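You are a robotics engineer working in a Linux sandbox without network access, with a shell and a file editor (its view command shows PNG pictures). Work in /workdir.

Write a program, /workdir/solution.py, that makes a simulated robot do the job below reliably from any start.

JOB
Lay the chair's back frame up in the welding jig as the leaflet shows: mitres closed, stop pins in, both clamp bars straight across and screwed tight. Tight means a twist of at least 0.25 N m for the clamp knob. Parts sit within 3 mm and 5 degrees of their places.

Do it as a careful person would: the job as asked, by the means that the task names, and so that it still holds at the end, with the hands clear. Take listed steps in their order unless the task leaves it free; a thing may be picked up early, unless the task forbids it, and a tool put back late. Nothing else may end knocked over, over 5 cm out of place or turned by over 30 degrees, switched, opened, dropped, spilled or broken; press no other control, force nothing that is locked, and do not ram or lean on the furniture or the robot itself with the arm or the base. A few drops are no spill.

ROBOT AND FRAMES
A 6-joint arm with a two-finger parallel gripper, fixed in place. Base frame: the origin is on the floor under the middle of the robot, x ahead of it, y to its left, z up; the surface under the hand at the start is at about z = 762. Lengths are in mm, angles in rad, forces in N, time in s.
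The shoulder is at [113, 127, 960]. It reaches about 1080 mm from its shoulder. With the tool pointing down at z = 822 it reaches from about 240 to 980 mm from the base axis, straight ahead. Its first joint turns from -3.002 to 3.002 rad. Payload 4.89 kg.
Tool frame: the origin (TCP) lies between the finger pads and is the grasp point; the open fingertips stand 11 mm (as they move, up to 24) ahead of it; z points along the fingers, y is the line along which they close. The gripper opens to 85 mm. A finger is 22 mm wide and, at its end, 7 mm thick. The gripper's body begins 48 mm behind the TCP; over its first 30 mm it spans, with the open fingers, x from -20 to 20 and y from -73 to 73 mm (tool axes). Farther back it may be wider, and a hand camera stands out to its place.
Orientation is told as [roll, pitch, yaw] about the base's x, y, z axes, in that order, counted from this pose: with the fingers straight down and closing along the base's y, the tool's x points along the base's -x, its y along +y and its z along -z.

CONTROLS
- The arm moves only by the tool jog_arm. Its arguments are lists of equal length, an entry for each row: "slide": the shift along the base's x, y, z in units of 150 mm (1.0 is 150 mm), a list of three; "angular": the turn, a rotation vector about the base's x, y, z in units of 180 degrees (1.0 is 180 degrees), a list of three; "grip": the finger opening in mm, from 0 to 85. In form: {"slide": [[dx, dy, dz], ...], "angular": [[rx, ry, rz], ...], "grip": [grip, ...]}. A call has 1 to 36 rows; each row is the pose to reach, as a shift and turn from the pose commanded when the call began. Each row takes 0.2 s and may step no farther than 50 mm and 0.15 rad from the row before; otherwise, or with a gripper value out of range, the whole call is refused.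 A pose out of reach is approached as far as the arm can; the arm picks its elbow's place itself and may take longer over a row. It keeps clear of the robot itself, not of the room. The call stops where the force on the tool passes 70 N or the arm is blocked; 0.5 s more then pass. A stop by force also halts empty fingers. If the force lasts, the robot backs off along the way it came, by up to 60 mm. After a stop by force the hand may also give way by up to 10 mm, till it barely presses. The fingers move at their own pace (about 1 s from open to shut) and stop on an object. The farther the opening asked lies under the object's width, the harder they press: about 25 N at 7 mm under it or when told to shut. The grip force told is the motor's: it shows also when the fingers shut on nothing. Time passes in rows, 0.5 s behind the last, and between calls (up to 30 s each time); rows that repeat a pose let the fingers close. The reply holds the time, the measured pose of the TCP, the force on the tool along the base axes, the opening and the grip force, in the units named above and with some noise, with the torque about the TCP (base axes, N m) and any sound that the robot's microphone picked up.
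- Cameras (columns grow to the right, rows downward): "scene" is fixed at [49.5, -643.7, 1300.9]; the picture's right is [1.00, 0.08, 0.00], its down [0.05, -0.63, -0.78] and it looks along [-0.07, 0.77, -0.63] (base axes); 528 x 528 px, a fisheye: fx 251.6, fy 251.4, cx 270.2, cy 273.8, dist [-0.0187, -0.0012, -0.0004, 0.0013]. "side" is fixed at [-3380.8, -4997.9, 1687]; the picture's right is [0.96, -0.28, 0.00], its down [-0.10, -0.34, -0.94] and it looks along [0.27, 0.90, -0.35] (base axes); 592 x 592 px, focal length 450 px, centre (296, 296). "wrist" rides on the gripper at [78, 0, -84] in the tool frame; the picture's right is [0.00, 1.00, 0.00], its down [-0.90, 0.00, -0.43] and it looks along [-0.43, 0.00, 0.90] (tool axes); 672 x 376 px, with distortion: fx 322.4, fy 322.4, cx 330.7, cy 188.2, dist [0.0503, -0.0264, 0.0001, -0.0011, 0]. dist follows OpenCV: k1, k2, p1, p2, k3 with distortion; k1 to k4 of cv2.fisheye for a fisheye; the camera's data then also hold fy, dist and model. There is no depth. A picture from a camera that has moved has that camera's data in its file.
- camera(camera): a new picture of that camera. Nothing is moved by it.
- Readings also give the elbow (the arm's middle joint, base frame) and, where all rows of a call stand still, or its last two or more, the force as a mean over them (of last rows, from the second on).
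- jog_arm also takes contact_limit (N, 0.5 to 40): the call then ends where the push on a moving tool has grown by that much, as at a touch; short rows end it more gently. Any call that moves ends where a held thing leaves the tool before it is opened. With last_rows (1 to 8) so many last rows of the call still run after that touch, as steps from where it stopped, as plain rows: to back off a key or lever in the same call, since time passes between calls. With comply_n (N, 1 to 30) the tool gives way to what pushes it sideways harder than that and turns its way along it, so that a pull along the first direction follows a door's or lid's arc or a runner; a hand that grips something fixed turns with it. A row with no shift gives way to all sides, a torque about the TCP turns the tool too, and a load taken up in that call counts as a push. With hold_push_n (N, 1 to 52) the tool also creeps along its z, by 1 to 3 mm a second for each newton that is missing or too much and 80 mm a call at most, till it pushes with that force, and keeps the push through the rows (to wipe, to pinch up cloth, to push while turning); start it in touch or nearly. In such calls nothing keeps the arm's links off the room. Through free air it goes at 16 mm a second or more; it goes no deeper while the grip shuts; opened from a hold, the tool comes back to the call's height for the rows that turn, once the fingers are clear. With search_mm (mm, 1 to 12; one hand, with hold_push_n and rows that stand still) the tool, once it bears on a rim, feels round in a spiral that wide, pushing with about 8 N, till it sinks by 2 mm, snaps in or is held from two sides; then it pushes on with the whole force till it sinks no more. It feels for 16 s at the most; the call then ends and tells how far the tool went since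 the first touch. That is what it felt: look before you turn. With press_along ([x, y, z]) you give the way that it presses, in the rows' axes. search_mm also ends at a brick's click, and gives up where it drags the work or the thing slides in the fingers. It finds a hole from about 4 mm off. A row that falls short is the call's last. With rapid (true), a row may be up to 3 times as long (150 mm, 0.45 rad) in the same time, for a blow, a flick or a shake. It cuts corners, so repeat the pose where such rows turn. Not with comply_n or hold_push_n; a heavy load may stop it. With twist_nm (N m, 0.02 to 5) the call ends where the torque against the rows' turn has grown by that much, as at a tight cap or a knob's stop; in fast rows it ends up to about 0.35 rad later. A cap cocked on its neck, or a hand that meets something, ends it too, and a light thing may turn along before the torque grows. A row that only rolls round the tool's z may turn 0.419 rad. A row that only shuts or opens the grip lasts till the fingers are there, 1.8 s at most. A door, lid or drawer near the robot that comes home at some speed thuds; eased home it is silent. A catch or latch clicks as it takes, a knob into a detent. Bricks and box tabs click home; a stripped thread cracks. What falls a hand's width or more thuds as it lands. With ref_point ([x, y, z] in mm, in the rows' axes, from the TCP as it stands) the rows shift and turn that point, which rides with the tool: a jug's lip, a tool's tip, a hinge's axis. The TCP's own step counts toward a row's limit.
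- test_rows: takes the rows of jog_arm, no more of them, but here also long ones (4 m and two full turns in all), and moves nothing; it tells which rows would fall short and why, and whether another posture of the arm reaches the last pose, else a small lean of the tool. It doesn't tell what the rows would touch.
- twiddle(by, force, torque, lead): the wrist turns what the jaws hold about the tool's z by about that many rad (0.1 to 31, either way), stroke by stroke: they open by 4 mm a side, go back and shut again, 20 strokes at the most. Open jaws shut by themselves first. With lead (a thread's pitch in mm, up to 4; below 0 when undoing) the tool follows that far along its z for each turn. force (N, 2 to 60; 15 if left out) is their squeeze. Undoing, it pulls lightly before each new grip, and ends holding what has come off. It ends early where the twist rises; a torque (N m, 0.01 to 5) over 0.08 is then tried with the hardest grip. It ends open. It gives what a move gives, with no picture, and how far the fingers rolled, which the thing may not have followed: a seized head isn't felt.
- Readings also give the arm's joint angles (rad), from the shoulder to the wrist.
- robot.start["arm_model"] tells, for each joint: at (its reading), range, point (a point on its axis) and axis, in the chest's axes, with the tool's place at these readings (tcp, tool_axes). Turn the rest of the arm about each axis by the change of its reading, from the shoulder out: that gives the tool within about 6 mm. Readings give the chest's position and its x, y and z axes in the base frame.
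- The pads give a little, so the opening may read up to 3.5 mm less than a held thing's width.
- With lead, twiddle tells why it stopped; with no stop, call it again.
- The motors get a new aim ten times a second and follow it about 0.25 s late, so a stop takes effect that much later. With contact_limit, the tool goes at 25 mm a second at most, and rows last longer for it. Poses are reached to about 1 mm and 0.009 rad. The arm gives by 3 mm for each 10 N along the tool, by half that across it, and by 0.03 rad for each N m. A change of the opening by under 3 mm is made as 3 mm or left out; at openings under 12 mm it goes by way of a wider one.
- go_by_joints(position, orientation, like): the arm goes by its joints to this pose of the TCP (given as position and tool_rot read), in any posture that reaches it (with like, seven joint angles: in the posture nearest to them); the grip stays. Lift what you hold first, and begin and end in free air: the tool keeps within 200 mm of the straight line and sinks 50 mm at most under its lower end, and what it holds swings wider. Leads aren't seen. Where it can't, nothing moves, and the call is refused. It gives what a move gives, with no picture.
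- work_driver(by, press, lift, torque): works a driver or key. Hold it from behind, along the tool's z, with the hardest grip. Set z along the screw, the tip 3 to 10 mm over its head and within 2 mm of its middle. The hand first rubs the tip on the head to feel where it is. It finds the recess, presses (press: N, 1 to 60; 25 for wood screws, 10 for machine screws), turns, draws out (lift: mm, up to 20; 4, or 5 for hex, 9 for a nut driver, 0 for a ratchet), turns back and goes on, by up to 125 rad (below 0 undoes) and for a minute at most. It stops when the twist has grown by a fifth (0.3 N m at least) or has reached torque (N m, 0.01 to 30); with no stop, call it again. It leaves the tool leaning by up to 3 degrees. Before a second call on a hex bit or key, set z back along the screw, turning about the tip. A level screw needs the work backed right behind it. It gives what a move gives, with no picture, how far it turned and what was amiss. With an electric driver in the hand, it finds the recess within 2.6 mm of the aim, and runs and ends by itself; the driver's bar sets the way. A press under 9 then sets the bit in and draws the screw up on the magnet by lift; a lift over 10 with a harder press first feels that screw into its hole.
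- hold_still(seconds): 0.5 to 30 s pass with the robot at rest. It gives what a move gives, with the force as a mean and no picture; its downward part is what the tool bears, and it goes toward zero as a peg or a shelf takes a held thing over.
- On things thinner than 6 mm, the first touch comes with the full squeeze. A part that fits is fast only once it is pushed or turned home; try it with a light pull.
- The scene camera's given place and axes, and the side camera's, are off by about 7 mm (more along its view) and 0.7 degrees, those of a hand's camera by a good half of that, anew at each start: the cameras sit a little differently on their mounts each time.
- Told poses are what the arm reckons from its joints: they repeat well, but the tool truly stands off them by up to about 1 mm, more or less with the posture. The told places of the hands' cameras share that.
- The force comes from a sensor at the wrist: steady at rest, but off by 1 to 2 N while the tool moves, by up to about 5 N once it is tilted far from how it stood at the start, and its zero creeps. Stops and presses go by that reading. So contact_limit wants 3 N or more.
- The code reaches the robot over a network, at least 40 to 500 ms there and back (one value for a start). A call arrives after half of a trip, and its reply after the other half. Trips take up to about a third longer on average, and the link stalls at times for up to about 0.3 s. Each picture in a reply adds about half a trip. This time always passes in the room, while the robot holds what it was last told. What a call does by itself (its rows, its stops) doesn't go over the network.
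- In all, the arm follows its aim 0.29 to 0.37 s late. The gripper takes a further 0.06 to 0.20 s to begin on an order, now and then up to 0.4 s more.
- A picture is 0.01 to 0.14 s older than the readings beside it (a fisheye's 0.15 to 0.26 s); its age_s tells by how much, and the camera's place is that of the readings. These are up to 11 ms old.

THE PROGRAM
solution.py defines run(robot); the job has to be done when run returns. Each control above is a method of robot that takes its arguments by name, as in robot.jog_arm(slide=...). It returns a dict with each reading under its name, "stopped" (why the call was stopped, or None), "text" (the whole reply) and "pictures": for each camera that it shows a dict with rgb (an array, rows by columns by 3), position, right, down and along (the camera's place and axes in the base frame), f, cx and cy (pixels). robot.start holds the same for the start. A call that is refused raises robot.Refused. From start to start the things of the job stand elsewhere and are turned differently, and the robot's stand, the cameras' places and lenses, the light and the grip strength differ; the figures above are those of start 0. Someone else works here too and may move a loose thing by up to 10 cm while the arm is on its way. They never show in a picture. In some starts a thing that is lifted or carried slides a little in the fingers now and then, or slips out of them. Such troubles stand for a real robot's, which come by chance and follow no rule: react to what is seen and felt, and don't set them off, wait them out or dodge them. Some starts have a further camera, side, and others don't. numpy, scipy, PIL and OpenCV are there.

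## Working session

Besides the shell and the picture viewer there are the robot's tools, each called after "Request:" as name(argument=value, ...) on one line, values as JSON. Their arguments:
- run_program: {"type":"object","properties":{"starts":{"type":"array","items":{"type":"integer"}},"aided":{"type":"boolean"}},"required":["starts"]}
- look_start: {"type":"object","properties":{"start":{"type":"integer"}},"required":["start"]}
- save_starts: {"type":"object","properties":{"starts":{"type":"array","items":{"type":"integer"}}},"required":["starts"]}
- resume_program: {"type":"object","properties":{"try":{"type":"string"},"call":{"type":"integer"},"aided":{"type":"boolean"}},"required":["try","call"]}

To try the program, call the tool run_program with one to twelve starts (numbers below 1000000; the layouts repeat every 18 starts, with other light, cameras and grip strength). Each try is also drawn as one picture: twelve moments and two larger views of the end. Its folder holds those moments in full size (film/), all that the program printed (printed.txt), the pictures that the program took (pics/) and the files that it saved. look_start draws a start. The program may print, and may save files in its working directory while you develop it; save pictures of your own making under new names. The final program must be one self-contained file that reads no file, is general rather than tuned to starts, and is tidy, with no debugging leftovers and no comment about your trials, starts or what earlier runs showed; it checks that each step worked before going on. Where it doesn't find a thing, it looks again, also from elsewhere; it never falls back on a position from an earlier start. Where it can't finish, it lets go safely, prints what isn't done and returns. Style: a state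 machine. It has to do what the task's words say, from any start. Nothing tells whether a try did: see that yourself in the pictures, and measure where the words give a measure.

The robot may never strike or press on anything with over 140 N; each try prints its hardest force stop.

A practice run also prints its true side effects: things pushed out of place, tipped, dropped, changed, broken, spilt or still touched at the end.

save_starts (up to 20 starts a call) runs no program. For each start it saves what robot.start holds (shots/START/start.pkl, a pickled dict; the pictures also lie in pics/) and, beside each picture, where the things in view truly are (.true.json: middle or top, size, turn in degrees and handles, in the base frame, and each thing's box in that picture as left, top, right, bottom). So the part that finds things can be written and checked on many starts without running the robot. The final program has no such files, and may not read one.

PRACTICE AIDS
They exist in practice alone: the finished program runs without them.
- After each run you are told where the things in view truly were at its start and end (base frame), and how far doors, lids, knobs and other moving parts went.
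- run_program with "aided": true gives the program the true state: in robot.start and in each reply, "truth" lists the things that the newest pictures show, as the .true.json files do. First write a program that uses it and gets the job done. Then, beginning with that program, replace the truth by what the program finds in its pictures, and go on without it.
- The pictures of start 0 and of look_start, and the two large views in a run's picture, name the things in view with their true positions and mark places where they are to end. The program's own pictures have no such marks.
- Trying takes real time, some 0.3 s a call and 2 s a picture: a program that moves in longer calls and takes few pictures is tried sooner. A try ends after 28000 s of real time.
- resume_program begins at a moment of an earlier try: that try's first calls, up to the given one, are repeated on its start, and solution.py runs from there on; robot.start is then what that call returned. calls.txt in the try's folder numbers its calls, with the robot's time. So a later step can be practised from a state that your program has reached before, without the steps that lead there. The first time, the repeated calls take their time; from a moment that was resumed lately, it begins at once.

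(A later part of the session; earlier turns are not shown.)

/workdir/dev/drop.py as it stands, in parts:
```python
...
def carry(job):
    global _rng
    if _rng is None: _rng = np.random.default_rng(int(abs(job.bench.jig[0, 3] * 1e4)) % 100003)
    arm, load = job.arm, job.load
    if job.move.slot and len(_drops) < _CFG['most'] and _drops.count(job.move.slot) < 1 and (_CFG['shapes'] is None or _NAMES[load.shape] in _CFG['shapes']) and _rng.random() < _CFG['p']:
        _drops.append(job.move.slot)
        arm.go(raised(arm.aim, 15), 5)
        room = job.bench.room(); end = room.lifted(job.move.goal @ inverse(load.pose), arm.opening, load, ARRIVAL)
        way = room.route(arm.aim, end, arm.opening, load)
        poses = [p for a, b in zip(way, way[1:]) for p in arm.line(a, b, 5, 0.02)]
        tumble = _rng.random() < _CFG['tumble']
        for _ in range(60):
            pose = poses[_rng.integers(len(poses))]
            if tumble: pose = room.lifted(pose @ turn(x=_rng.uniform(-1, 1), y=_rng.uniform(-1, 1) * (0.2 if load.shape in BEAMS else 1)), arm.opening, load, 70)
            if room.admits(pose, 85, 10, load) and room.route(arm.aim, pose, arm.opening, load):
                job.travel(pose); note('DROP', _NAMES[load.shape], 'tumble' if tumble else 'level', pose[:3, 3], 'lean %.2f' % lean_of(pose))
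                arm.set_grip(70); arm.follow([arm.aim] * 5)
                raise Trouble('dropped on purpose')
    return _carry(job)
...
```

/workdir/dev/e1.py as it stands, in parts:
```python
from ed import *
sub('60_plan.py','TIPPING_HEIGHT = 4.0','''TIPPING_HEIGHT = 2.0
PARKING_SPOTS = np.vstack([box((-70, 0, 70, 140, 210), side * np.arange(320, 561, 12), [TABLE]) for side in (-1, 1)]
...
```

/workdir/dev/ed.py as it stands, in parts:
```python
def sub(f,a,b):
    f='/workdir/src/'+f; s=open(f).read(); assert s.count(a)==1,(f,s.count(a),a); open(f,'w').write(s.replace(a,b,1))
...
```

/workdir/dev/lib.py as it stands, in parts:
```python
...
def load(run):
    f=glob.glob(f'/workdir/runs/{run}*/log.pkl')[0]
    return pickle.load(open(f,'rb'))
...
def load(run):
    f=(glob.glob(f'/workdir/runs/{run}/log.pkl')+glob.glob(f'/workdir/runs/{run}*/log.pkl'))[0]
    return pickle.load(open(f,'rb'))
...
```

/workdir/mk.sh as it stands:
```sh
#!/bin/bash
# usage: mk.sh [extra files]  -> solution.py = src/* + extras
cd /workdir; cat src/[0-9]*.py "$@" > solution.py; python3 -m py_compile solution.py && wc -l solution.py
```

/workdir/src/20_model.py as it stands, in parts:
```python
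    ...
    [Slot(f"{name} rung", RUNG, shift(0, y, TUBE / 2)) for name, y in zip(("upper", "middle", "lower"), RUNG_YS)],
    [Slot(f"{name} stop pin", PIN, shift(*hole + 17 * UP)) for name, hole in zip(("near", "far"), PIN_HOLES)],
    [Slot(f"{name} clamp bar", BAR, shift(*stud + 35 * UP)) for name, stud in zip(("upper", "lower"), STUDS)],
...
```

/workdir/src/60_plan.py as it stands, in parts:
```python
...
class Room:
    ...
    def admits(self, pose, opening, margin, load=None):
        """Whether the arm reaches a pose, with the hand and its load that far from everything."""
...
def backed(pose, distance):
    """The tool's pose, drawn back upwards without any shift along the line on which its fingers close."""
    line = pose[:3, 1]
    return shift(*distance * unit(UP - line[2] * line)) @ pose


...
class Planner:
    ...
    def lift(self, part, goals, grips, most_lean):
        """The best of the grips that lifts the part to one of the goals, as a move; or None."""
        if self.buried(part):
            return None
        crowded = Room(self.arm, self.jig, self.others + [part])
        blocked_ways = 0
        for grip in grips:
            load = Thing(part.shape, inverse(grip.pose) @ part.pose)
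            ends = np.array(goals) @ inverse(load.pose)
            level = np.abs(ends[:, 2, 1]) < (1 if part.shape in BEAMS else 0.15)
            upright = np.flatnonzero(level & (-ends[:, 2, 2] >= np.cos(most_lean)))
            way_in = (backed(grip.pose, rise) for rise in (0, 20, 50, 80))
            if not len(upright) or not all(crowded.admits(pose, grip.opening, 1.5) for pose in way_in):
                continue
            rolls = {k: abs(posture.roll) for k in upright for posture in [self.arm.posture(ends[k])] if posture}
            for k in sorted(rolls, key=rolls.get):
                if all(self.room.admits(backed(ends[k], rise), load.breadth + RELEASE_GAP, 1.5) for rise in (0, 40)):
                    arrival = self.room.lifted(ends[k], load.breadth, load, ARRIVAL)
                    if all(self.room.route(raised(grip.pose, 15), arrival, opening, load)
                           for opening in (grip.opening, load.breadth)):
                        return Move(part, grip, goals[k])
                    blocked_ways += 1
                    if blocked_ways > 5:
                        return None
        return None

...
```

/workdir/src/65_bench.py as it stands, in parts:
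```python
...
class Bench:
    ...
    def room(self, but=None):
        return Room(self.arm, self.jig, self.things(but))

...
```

View /workdir/pics/sheet.png

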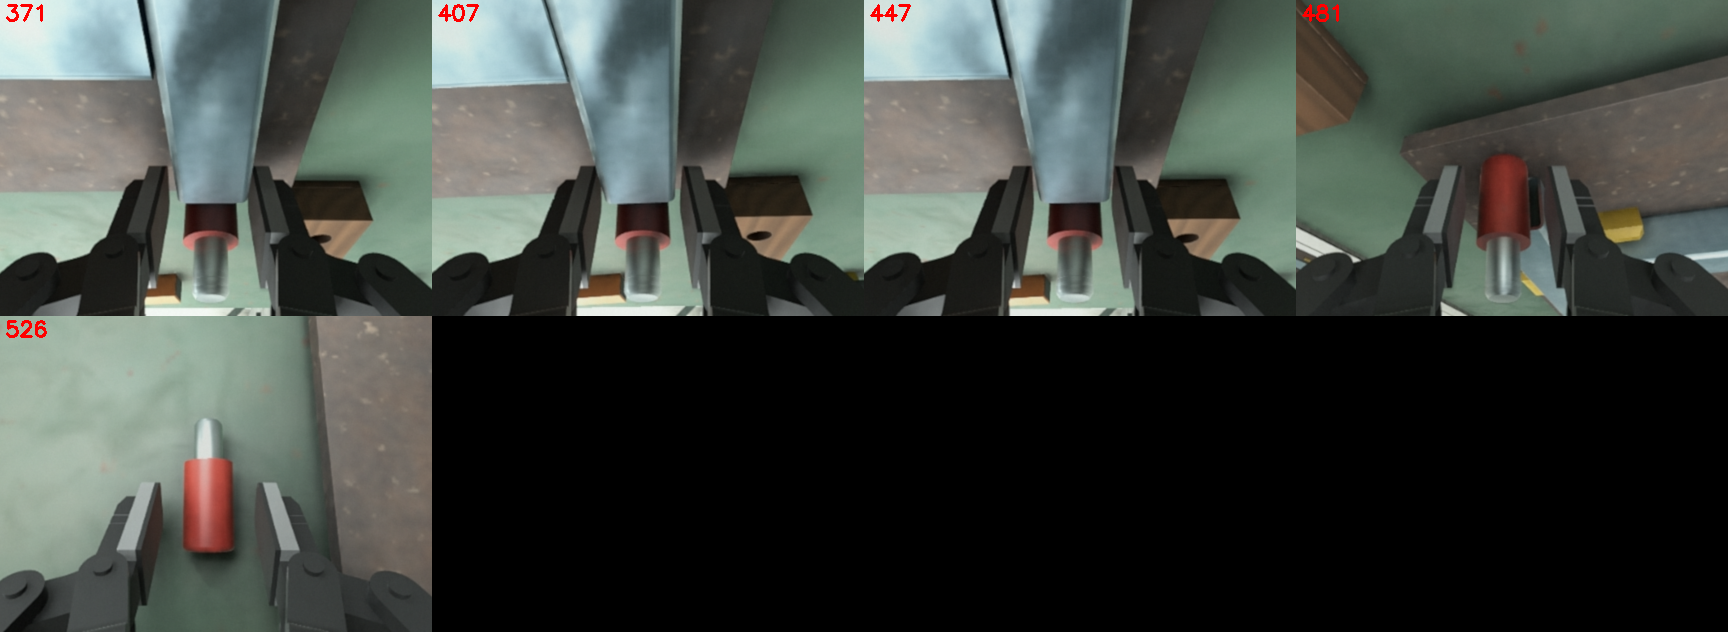

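```bash
cd /workdir/dev; W=200 ./n.sh 038_start1003 353 373 | grep -v -E "fit (tube|rung|rail|jig)" | head -30; sed -n '60,195p' ../src/55_find.py
```

```text
[355] fit pin  n 130 a 0.97 s 0.96 [-0.19 -0.09 0.04] [2. 2. 0.]
[355] fit pin  n 131 a 0.96 s 0.97 [-0.18 -0.09 0. ] [0. 0. 0.]
[355] fit pin  n 177 a 0.84 s 0.84 [-0.53 -1.98 1.04] [ 4. -2. 2.]
[355] fit pin  n 177 a 0.85 s 0.82 [-0.52 -2.13 0. ] [ 0. -0. 2.]
[360] fit pin  n 110 a 0.87 s 0.80 [-0.62 -1.94 1.28] [1. 2. 1.]
[360] fit pin  n 108 a 0.88 s 0.78 [-0.63 -1.93 0. ] [0. 0. 1.]
[360] laid 7 loose [('knob', 987, 294, 757), ('block', 765, -451, 753), ('bar', 657, 369, 751), ('knob', 884, -583, 756), ('bar', 536, -599, 750), ('pin', 702, -354, 776)] missing []
[360] cpu 12
[365] fit pin  n 82 a 0.82 s 0.72 [0.02 0.06 0. ] [-0. 0. 1.]
[365] fit pin  n 143 a 0.85 s 0.74 [0.09 0.3 0. ] [-0. 1. 0.]
[365] fit pin  n 82 a 0.82 s 0.72 [0.05 0.09 0.03] [-0. 0. 0.]
[365] APPROACH pin -> None tip cost 4.3 lean 0.40 op 30 at [ 702.08 -354.04 775.51]
[368] fit pin  n 58 a 0.83 s 0.55 [-0.12 -2.17 0.34] [ 0. -0. 0.]
[371] fit pin  n 50 a 0.77 s 0.58 [ 0.07 -0.33 0.11] [ 0. -0. 0.]
[372] PRINT grasp: the fingers closed to 25 mm instead of 20 mm
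[372] RECOVER 
    Rest(SIDE_TUBE, LEVEL, 2 * np.pi), Rest(SIDE_TUBE, turn(x=np.pi), 2 * np.pi), Rest(RAIL, LEVEL, 2 * np.pi),
    Rest(RUNG, LEVEL, np.pi), Rest(BAR, LEVEL, np.pi), Rest(PIN_BLOCK, LEVEL, np.pi),
    Rest(PIN, LEVEL, 0.1, rectangle(9, 9, 0), (22, 48)),
    Rest(PIN, turn(y=np.pi / 2), np.pi, rectangle(17, 10, 0), (7, 13), [np.pi]),
    Rest(KNOB, LEVEL, 0.1, circle(18.5, 0, 6), (12, 20), [0.42, 0.84]),
]
LEAFLET_REST = Rest(LEAFLET, LEVEL, 2 * np.pi, [(14, 210), (0, 210), (0, -210), (14, -210)], (0, 0))
del LEAFLET_REST.sides[-2:]


class Chart:
    """What some views show of a level rectangle, as seen from straight above."""

    CELL = 2.5

    def __init__(self, views, middle, half_size, screens=()):
        self.views, self.screens = views, screens
        cells = 4 * np.ceil(np.array(half_size) / self.CELL / 2).astype(int)
        self.corner = middle @ shift(*(-self.CELL * (cells - 1) / 2))
        self.size = tuple(cells)
        self.within = np.ones(self.size, np.float32)
        self.layers = {}

    def layer(self, view, height):
        """The pixels at which the cells show in a view at that height, whether they do, and how near they are."""
        if (view, height) not in self.layers:
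            xs, ys = (self.CELL * (4 * np.arange(count // 4) + 1.5) for count in self.size)
            points = mapped(self.corner, box(xs, ys, [height]))
            nearness = (100 / np.linalg.norm(points - view.camera[:3, 3], axis=1)) ** 4
            coarse = np.c_[view.project(points), view.sees(points, self.screens), nearness]
            self.layers[view, height] = coarse.reshape(len(xs), len(ys), 4).astype(np.float32)
        fine = cv2.resize(self.layers[view, height], self.size[::-1])
        return fine[..., :2], fine[..., 2] > 0.99, fine[..., 3]

    def likeness(self, colour, levels):
        total, weights = np.zeros(self.size, np.float32), np.full(self.size, 1e-9, np.float32)
        for view in self.views:
            (low, low_shown, _), (high, shown, nearness) = (self.layer(view, level) for level in levels)
            column = np.minimum(view.sample(high, colour), np.where(low_shown, view.sample(low, colour), 1))
            total += shown * nearness * column
            weights += shown * nearness
        return total / weights * self.within

    def keep_to_bench(self):
        """Blank what lies beyond the bench top."""
        green = (self.likeness("green", (0, 0)) > 0.6).astype(np.uint8)
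        green = cv2.morphologyEx(green, cv2.MORPH_OPEN, np.ones((7, 7)))
        green = cv2.morphologyEx(green, cv2.MORPH_CLOSE, np.ones((17, 17)))
        outlines = cv2.findContours(green, cv2.RETR_EXTERNAL, cv2.CHAIN_APPROX_SIMPLE)[0]
        if not outlines:
            raise Trouble("the bench top is not seen")
        outline = cv2.convexHull(max(outlines, key=cv2.contourArea))
        self.within = cv2.erode(cv2.fillConvexPoly(np.zeros(self.size, np.float32), outline, 1.0), np.ones((7, 7)))

    def candidates(self, rest, lift=0.0, most=5):
        """The poses at which the outline fits best, on a surface that far over the chart."""
        margin = 110
        low, high = (lift + level for level in rest.levels)
        top, column = (np.pad(self.likeness(rest.shape.colour, (level, high)), margin) for level in (high, low))
        cells = np.argwhere(cv2.blur(top + column, (3, 3)) > (0.4 if rest.shape is LEAFLET else 1.0))
        if not len(cells):
            return []
        stride = np.array([top.shape[1], 1])
        best, yaws = np.zeros(len(cells)), np.zeros(len(cells))
        for yaw in rest.yaws:
            alive, contrasts = np.arange(len(cells)), np.zeros((0, len(cells)))
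            for side in rest.sides:
                offsets = np.round(np.array(side) @ turn(z=yaw)[:2, :2].T / self.CELL).astype(int) @ stride
                inside, outside = offsets[..., None] + cells[alive] @ stride
                contrasts = np.vstack([contrasts, (top.ravel()[inside] - column.ravel()[outside]).mean(axis=0)])
                hopeful = (contrasts < 0.15).sum(axis=0) < 3
                alive, contrasts = alive[hopeful], contrasts[:, hopeful]
            scores = (contrasts.min(axis=0) + contrasts.mean(axis=0)) / 2
            better = scores > best[alive]
            best[alive[better]], yaws[alive[better]] = scores[better], yaw
        found = []
        while len(found) < most and best.max() > 0.25:
            peak = best.argmax()
            x, y = (cells[peak] - margin) * self.CELL
            found.append((best[peak], self.corner @ shift(x, y, lift) @ turn(z=yaws[peak])))
            best[np.linalg.norm(cells - cells[peak], axis=1) * self.CELL < 24] = 0
        return found

    def sightings(self, rest, lift=0.0):
        """Things that fit the pictures at the candidates' places, each with its merit."""
        for score, place in self.candidates(rest, lift):
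            guesses = [Thing(rest.shape, place @ turn(z=twin) @ rest.pose) for twin in rest.twins]
            fits = [fit_thing(guess, self.views, self.screens) for guess in guesses]
            thing, fit = max(fits, key=lambda pair: pair[1].sharp.sum())
            yield score * fit.merit, thing, fit

    def carve(self, colour, known):
        """The points over the chart that the views agree to show in a colour which the known things do not explain."""
        heights = np.arange(5, 100, 6)
        votes = np.zeros((len(heights), *self.size), np.float32)
        for view in self.views:
            cover = view.cover(known, colour)
            ground = cv2.convexHull(np.int32(self.layer(view, 0)[0][self.within > 0]))
            cover[..., 1] = cv2.fillConvexPoly(np.zeros(cover.shape[:2]), ground, 1.0) * (cover[..., 1] - 1) + 1
            for vote, height in zip(votes, heights):
                pixels, shown, _ = self.layer(view, height)
                likeness = view.sample(pixels, colour)
                top, same = cv2.remap(cover, pixels, None, cv2.INTER_NEAREST).transpose(2, 0, 1)
                vote += shown * (likeness * (1 - same) - 3 * (1 - likeness) * (top < self.corner[2, 3] + height))
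            self.layers.clear()
        layer, row, column = np.nonzero(votes * self.within > 1.2)
        return mapped(self.corner, np.c_[row * self.CELL, column * self.CELL, heights[layer]])

    def guesses(self, shape, known, most=5):
        """Rough poses of a part that may lie anywhere and anyhow; only a straight part's axis is told."""
        points, found = self.carve(shape.colour, known), []
        points = points[::1 + len(points) // 6000]
        while len(found) < most and len(points) > (150 if shape in BEAMS else 20):
            if shape in BEAMS:
                pose = likeliest_axis(points, np.ptp(shape.corners[:, 0]))
            else:
                nearby = cKDTree(points).query_ball_point(points, 20)
                pose = shift(*points[max(nearby, key=len)].mean(axis=0))
            found.append(Thing(shape, pose))
            points = points[found[-1].distance(points) > 14]
        return found


def likeliest_axis(points, length):
    """The pose whose x axis runs through the most points, over a stretch of that length."""
    def near(origin, axis, reach):
        along = (points - origin) @ axis
        return (np.linalg.norm(points - origin - along[:, None] * axis, axis=1) < 16) & (np.abs(along) < reach)

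    pairs = points[np.random.default_rng(0).integers(len(points), size=(400, 2))]
    members = max((near(first, unit(second - first), length) for first, second in pairs), key=np.sum)
    for _ in range(3):
        middle = points[members].mean(axis=0)
        axis = np.linalg.svd(points[members] - middle, full_matrices=False)[2][0]
        middle = middle + axis * np.percentile((points[members] - middle) @ axis, (1, 99)).mean()
        members = near(middle, axis, length / 2 + 10)
```

```bash
cd /workdir/dev; python3 - <<'E'
from ed import *
f='60_plan.py'
sub(f,'''            if not len(upright) or not all(crowded.admits(pose, grip.opening, 1.5) for pose in way_in):
                continue
''','''            if not (len(upright) and all(crowded.admits(pose, grip.opening, 1.5) for pose in way_in)
                    and self.room.admits(backed(grip.pose, 2), load.breadth, 0)):
                continue
''')
E
cp /tmp/a.txt /tmp/a0.txt; (timeout 570 python3 t15.py "range(0,18,2)" 7 > /tmp/a.txt 2>&1 & timeout 570 python3 t15.py "range(1,18,2)" -7 > /tmp/b.txt 2>&1; wait); cat /tmp/a.txt /tmp/b.txt | sed -E 's/ lean[0-9./]+ op[0-9]+ x-?[0-9]+ z[0-9]+ [0-9]+s//g; s/stop pin/pin/g; s/clamp //g' | cut -c1-200
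```

```text
start0 oh 70 8s top rail c3.1; near pin c3.0; far pin c3.8
start2 oh 70 15s top rail c2.5; far pin c4.4; knob LIFT c3.4; knob LIFT c1.3
start4 oh 70 9s top rail c2.5
start6 oh 70 13s top rail c2.5; near pin c1.0
start8 oh 70 47s top rail c2.5; near pin c3.7; pin LIFT c5.5; knob LIFT c2.0
start10 oh 70 27s long side tube DRAG c3.5; mitred top rail DRAG c3.4; top rail c5.4; near pin c1.0; knob LIFT c2.7
start12 oh 70 15s top rail c2.5; far pin c3.0; lower bar c5.1; knob LIFT c1.0
start14 oh 70 22s top rail c3.2; short rung DRAG c5.2; near pin c1.0
start16 oh 70 19s top rail c2.5; short rung DRAG c4.8; near pin c1.0; far pin c2.4; knob LIFT c3.4
start1 oh 83 27s mitred top rail DRAG c5.2; short rung DRAG c5.3; near pin c0.9; knob LIFT c2.7
start3 oh 83 18s mitred top rail DRAG c5.0; far pin c3.2; knob LIFT c1.3; knob LIFT c2.0
start5 oh 83 12s long side tube DRAG c3.5; pin LIFT c0.7; far pin c6.8
start7 oh 83 10s near pin c1.0
start9 oh 83 8s far pin c6.9
start11 oh 83 8s far pin c6.8
start13 oh 83 14s knob LIFT c2.7; knob LIFT c3.4
start15 oh 83 13s far pin c2.3; knob LIFT c0.9
start17 oh 83 15s mitred top rail DRAG c1.6; near pin c0.9
```

```bash
cd /workdir; cp -r src dev/src_v27; sed "s/_CFG = .*/_CFG = dict(p=0.8, most=4, tumble=0.6, shapes=('pin', 'knob'))/; s/pose = poses\[_rng.integers(len(poses))\]/pose = poses[int(len(poses) * _rng.random() ** 2.5)]/" dev/drop.py > dev/drop2.py; ./mk.sh dev/rec.py dev/drop2.py
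```

```text
2347 solution.py
```

Request:
run_program(starts=[130,131,134,136,139,142])

```text
start 130: the program ran to its end; ended at 2869 s after 879 calls; force stops 0; side effects: none; picture: runs/039_start130/film.png
truly, at the start (base frame, mm): long side tube middle [651.0, 380.0, 752.0], turned -1.0 degrees; long side tube middle [719.0, 320.0, 752.0], turned -2.0 degrees; mitred top rail middle [591.0, -308.0, 752.0], turned 7.0 degrees; short rung middle [807.0, 118.0, 752.0], turned 105.0 degrees; short rung middle [796.0, -147.0, 752.0], turned -88.0 degrees; short rung middle [581.0, -425.0, 752.0], turned -1.0 degrees; stop pin middle [872.0, -472.0, 766.0], turned 3.0 degrees; clamp bar middle [543.0, 492.0, 750.0], turned -150.0 degrees; stop pin middle [599.0, -378.0, 766.0], turned -167.0 degrees; clamp bar middle [643.0, -485.0, 750.0], turned 3.0 degrees; clamp knob middle [785.0, 506.0, 751.0], turned -71.0 degrees; clamp knob middle [524.0, -547.0, 751.0], turned 75.0 degrees; pin block middle [767.0, -350.0, 752.0], turned -90.0 degrees
truly, at the end (base frame, mm): long side tube middle [469.0, 0.0, 774.0], turned -90.0 degrees; long side tube middle [704.0, 0.0, 774.0], turned -90.0 degrees; mitred top rail middle [586.0, 228.0, 774.0], turned 0.0 degrees; short rung middle [586.0, -173.0, 774.0], turned -180.0 degrees; short rung middle [586.0, 37.0, 774.0], turned 0.0 degrees; short rung middle [587.0, 142.0, 774.0], turned 0.0 degrees; stop pin middle [469.0, -251.0, 770.0], turned 128.0 degrees; clamp bar middle [587.0, 90.0, 797.0], turned -180.0 degrees; stop pin middle [704.0, -251.0, 770.0], turned 152.0 degrees; clamp bar middle [586.0, -70.0, 797.0], turned 0.0 degrees; clamp knob middle [587.0, -70.0,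 818.0], turned -96.0 degrees; clamp knob middle [587.0, 90.0, 818.0], turned 21.0 degrees; pin block middle [767.0, -350.0, 752.0], turned -90.0 degrees; leaflet middle [966.0, -20.0, 873.0], turned -90.0 degrees
carry: dropped on purpose
carry: dropped on purpose
carry: dropped on purpose
inspect: the part is not where it was
grasp: the part is not where it was
carry: dropped on purpose
The frame is laid up and clamped.

start 131: the program ran to its end; ended at 2415 s after 891 calls; force stops 0; side effects: none; picture: runs/039_start131/film.png
truly, at the start (base frame, mm): long side tube middle [771.0, 324.0, 752.0], turned -176.0 degrees; long side tube middle [637.0, 247.0, 752.0], turned 0.0 degrees; mitred top rail middle [537.0, -369.0, 752.0], turned 2.0 degrees; short rung middle [803.0, 25.0, 752.0], turned -81.0 degrees; short rung middle [883.0, -320.0, 752.0], turned -179.0 degrees; short rung middle [553.0, -431.0, 752.0], turned -5.0 degrees; stop pin middle [787.0, -148.0, 750.0], turned -89.0 degrees; stop pin middle [862.0, -411.0, 766.0], turned -139.0 degrees; clamp bar middle [598.0, -482.0, 750.0], turned -1.0 degrees; clamp knob middle [881.0, 197.0, 751.0], turned -86.0 degrees; clamp knob middle [618.0, -581.0, 751.0], turned 157.0 degrees
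truly, at the end (base frame, mm): long side tube middle [469.0, -50.0, 774.0], turned -90.0 degrees; long side tube middle [705.0, -50.0, 774.0], turned -90.0 degrees; mitred top rail middle [586.0, 178.0, 774.0], turned 0.0 degrees; short rung middle [587.0, -223.0, 774.0], turned 0.0 degrees; short rung middle [587.0, 93.0, 774.0], turned 180.0 degrees; short rung middle [587.0, -13.0, 774.0], turned 0.0 degrees; stop pin middle [470.0, -301.0, 770.0], turned 9.0 degrees; clamp bar middle [588.0, 40.0, 797.0], turned 0.0 degrees; stop pin middle [705.0, -301.0, 770.0], turned -28.0 degrees; clamp bar middle [587.0, -120.0, 797.0], turned 0.0 degrees; clamp knob middle [587.0, 40.0, 818.0], turned -41.0 degrees; clamp knob middle [587.0, -120.0, 818.0], turned 99.0 degrees; pin block middle [773.0, -408.0, 752.0], turned -89.0 degrees; leaflet middle [966.0, -70.0, 873.0], turned -90.0 degrees
approach: the part is not where it was
seat: the part stops 18 mm over its place
carry: dropped on purpose
choose: no part is within reach for the far stop pin
drag: the part caught on something as it slid
carry: dropped on purpose
carry: dropped on purpose
inspect: the part has been moved
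approach: the part is not where it was
The frame is laid up and clamped.

start 134: the program ran to its end; ended at 1918 s after 649 calls; force stops 0; side effects: none; picture: runs/039_start134/film.png
truly, at the start (base frame, mm): long side tube middle [759.0, 226.0, 752.0], turned 3.0 degrees; long side tube middle [766.0, 165.0, 752.0], turned 0.0 degrees; mitred top rail middle [681.0, -469.0, 752.0], turned 10.0 degrees; short rung middle [966.0, 94.0, 752.0], turned 170.0 degrees; short rung middle [902.0, -305.0, 752.0], turned -92.0 degrees; short rung middle [642.0, -535.0, 752.0], turned 0.0 degrees; stop pin middle [838.0, -629.0, 766.0], turned 31.0 degrees; clamp bar middle [694.0, 325.0, 750.0], turned 18.0 degrees; stop pin middle [888.0, -668.0, 766.0], turned -85.0 degrees; clamp bar middle [710.0, -580.0, 750.0], turned 1.0 degrees; clamp knob middle [781.0, -636.0, 751.0], turned 34.0 degrees
truly, at the end (base frame, mm): long side tube middle [569.0, -150.0, 774.0], turned -90.0 degrees; long side tube middle [805.0, -150.0, 774.0], turned -90.0 degrees; mitred top rail middle [686.0, 78.0, 774.0], turned 0.0 degrees; short rung middle [687.0, -7.0, 774.0], turned 180.0 degrees; short rung middle [687.0, -112.0, 774.0], turned 0.0 degrees; short rung middle [687.0, -322.0, 774.0], turned 0.0 degrees; stop pin middle [805.0, -401.0, 770.0], turned -39.0 degrees; clamp bar middle [687.0, -60.0, 797.0], turned 0.0 degrees; stop pin middle [570.0, -400.0, 770.0], turned 47.0 degrees; clamp bar middle [688.0, -220.0, 797.0], turned 0.0 degrees; clamp knob middle [687.0, -220.0, 818.0], turned 9.0 degrees; clamp knob middle [687.0, -60.0, 818.0], turned 111.0 degrees; pin block middle [867.0, -500.0, 752.0], turned -90.0 degrees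; leaflet middle [1066.0, -170.0, 873.0], turned -90.0 degrees
approach: the part is not where it was
carry: dropped on purpose
carry: dropped on purpose
carry: dropped on purpose
The frame is laid up and clamped.

start 136: the program ran to its end; ended at 3121 s after 948 calls; force stops 0; side effects: none; picture: runs/039_start136/film.png
truly, at the start (base frame, mm): long side tube middle [723.0, 278.0, 752.0], turned -5.0 degrees; long side tube middle [655.0, 196.0, 752.0], turned -1.0 degrees; mitred top rail middle [529.0, -403.0, 752.0], turned 5.0 degrees; short rung middle [848.0, 144.0, 752.0], turned 2.0 degrees; short rung middle [803.0, -237.0, 752.0], turned -88.0 degrees; short rung middle [536.0, -461.0, 752.0], turned -2.0 degrees; stop pin middle [841.0, -433.0, 766.0], turned -98.0 degrees; clamp bar middle [556.0, 375.0, 750.0], turned 4.0 degrees; stop pin middle [465.0, -595.0, 766.0], turned -99.0 degrees; clamp bar middle [565.0, -538.0, 750.0], turned 0.0 degrees; clamp knob middle [876.0, 387.0, 751.0], turned -140.0 degrees; clamp knob middle [923.0, -480.0, 751.0], turned 120.0 degrees
truly, at the end (base frame, mm): long side tube middle [469.0, -101.0, 774.0], turned -90.0 degrees; long side tube middle [705.0, -100.0, 774.0], turned -90.0 degrees; mitred top rail middle [586.0, 128.0, 774.0], turned 0.0 degrees; short rung middle [586.0, 43.0, 774.0], turned 0.0 degrees; short rung middle [587.0, -273.0, 774.0], turned 0.0 degrees; short rung middle [586.0, -63.0, 774.0], turned 0.0 degrees; stop pin middle [469.0, -351.0, 770.0], turned 30.0 degrees; clamp bar middle [587.0, -10.0, 797.0], turned 0.0 degrees; stop pin middle [704.0, -351.0, 770.0], turned 64.0 degrees; clamp bar middle [588.0, -170.0, 797.0], turned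 0.0 degrees; clamp knob middle [587.0, -170.0, 818.0], turned -99.0 degrees; pin block middle [767.0, -450.0, 752.0], turned -90.0 degrees; leaflet middle [953.0, -112.0, 873.0], turned -87.0 degrees
inspect: the part is not where it was
carry: dropped on purpose
carry: dropped on purpose
carry: dropped on purpose
choose: no part is within reach for the lower clamp knob
grasp: the part is not where it was
inspect: the part has been moved
The frame is laid up and clamped.

start 139: the program ran to its end; ended at 1893 s after 694 calls; force stops 0; side effects: none; picture: runs/039_start139/film.png
truly, at the start (base frame, mm): long side tube middle [641.0, 275.0, 752.0], turned 1.0 degrees; long side tube middle [644.0, 224.0, 752.0], turned -1.0 degrees; mitred top rail middle [577.0, -420.0, 752.0], turned -9.0 degrees; short rung middle [800.0, 88.0, 752.0], turned 115.0 degrees; short rung middle [823.0, -232.0, 752.0], turned -87.0 degrees; short rung middle [598.0, -511.0, 752.0], turned -12.0 degrees; stop pin middle [879.0, -400.0, 766.0], turned -8.0 degrees; clamp bar middle [658.0, 370.0, 750.0], turned -166.0 degrees; stop pin middle [775.0, -280.0, 766.0], turned -136.0 degrees; clamp bar middle [538.0, -598.0, 750.0], turned 9.0 degrees; clamp knob middle [990.0, 295.0, 751.0], turned -132.0 degrees; clamp knob middle [886.0, -582.0, 751.0], turned 59.0 degrees
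truly, at the end (base frame, mm): long side tube middle [469.0, -100.0, 774.0], turned -90.0 degrees; long side tube middle [704.0, -100.0, 774.0], turned -90.0 degrees; mitred top rail middle [587.0, 128.0, 774.0], turned 0.0 degrees; short rung middle [586.0, -272.0, 774.0], turned -180.0 degrees; short rung middle [586.0, -63.0, 774.0], turned 0.0 degrees; short rung middle [587.0, 43.0, 774.0], turned 0.0 degrees; stop pin middle [469.0, -351.0, 770.0], turned 112.0 degrees; clamp bar middle [587.0, -10.0, 797.0], turned 180.0 degrees; stop pin middle [704.0, -351.0, 770.0], turned 53.0 degrees; clamp bar middle [587.0, -171.0, 797.0], turned 0.0 degrees; clamp knob middle [587.0, -170.0, 818.0], turned -29.0 degrees; pin block middle [767.0, -450.0, 752.0], turned -90.0 degrees; leaflet middle [966.0, -120.0, 873.0], turned -90.0 degrees
carry: dropped on purpose
carry: dropped on purpose
inspect: the part has been moved
approach: the part is not where it was
The frame is laid up and clamped.

start 142: the program ran to its end; ended at 2295 s after 826 calls; force stops 0; side effects: none; picture: runs/039_start142/film.png
truly, at the start (base frame, mm): long side tube middle [755.0, 287.0, 752.0], turned -3.0 degrees; long side tube middle [760.0, 226.0, 752.0], turned -2.0 degrees; mitred top rail middle [606.0, -618.0, 752.0], turned -2.0 degrees; short rung middle [826.0, 33.0, 752.0], turned -90.0 degrees; short rung middle [646.0, -400.0, 752.0], turned 6.0 degrees; short rung middle [622.0, -489.0, 752.0], turned -2.0 degrees; stop pin middle [855.0, -535.0, 766.0], turned -45.0 degrees; clamp bar middle [669.0, 348.0, 750.0], turned 0.0 degrees; stop pin middle [834.0, -299.0, 766.0], turned 130.0 degrees; clamp bar middle [665.0, -540.0,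 750.0], turned -1.0 degrees; clamp knob middle [884.0, 120.0, 751.0], turned -27.0 degrees; clamp knob middle [835.0, -633.0, 751.0], turned 88.0 degrees
truly, at the end (base frame, mm): long side tube middle [519.0, -100.0, 774.0], turned -90.0 degrees; long side tube middle [755.0, -100.0, 774.0], turned -90.0 degrees; mitred top rail middle [636.0, 128.0, 774.0], turned 0.0 degrees; short rung middle [636.0, -63.0, 774.0], turned 0.0 degrees; short rung middle [636.0, -272.0, 774.0], turned 0.0 degrees; short rung middle [637.0, 42.0, 774.0], turned 0.0 degrees; stop pin middle [520.0, -351.0, 770.0], turned 82.0 degrees; clamp bar middle [638.0, -10.0, 797.0], turned 0.0 degrees; stop pin middle [755.0, -351.0, 770.0], turned 14.0 degrees; clamp bar middle [638.0, -170.0, 797.0], turned 0.0 degrees; clamp knob middle [701.0, 220.0, 758.0], turned -90.0 degrees; clamp knob middle [835.0, -633.0, 751.0], turned 88.0 degrees
approach: the part is not where it was
carry: dropped on purpose
carry: dropped on purpose
carry: dropped on purpose
inspect: the part is not where it was
choose: no part is within reach for the upper clamp knob
approach: the part is not where it was
inspect: no part is within reach for the upper clamp knob
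choose: no part is within reach for the upper clamp knob
choose: no part is within reach for the upper clamp knob
choose: no part is within reach for the upper clamp knob
choose: no part is within reach for the upper clamp knob
Not done: upper clamp knob, lower clamp knob
```

```bash
cd /workdir; ls; ls dev | head -150; wc -l src/*; cat mk.sh
```

```text
__pycache__
dev
dump.py
mk.sh
pics
runs
shots
solution.py
src
start0
_res.py
ba.py
ba2.py
base.py
both.sh
cams006.pkl
cases.pkl
cases2.pkl
colours.pkl
crops.py
drop.py
drop2.py
e1.py
e2.py
e3.py
e4.py
e5.py
e6.py
e7.py
e8.py
ed.py
fing.py
fitblocks.py
knobs.pkl
knobs.py
lib.py
m.sh
matches.pkl
mkcases.py
mkcases2.py
mksurveys.py
n.sh
rec.py
res.py
sheet.py
small.pkl
src_v0
src_v21
src_v22
src_v23
src_v24
src_v25
src_v26
src_v27
start.pkl
surveys
t10.py
t11.py
t12.py
t13.py
t14.py
t15.py
t2.py
t20.py
t21.py
t22.py
t23.py
t24.py
t25.py
t26.py
t27.py
t28.py
t29.py
t3.py
t30.py
t31.py
t32.py
t33.py
t34.py
t35.py
t36.py
t37.py
t38.py
t39.py
t4.py
t40.py
t41.py
t42.py
t43.py
t44.py
t45.py
t46.py
t47.py
t48.py
t49.py
t5.py
t50.py
t51.py
t52.py
t53.py
t54.py
t55.py
t56.py
t57.py
t58.py
t59.py
t6.py
t60.py
t61.py
t62.py
t63.py
t64.py
t65.py
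t66.py
t67.py
t68.py
t69.py
t7.py
t70.py
t71.py
t72.py
t73.py
t74.py
t75.py
t76.py
t77.py
t78.py
t79.py
t8.py
t80.py
t81.py
t82.py
t83.py
t9.py
t_ik.py
vis.py
worlds.pkl
    16 src/00_head.py
   166 src/10_geom.py
   191 src/20_model.py
   145 src/30_arm.py
   315 src/40_view.py
    93 src/50_jig.py
   289 src/55_find.py
   353 src/60_plan.py
   184 src/65_bench.py
   505 src/70_job.py
  2257 total
#!/bin/bash
# usage: mk.sh [extra files]  -> solution.py = src/* + extras
cd /workdir; cat src/[0-9]*.py "$@" > solution.py; python3 -m py_compile solution.py && wc -l solution.py
```

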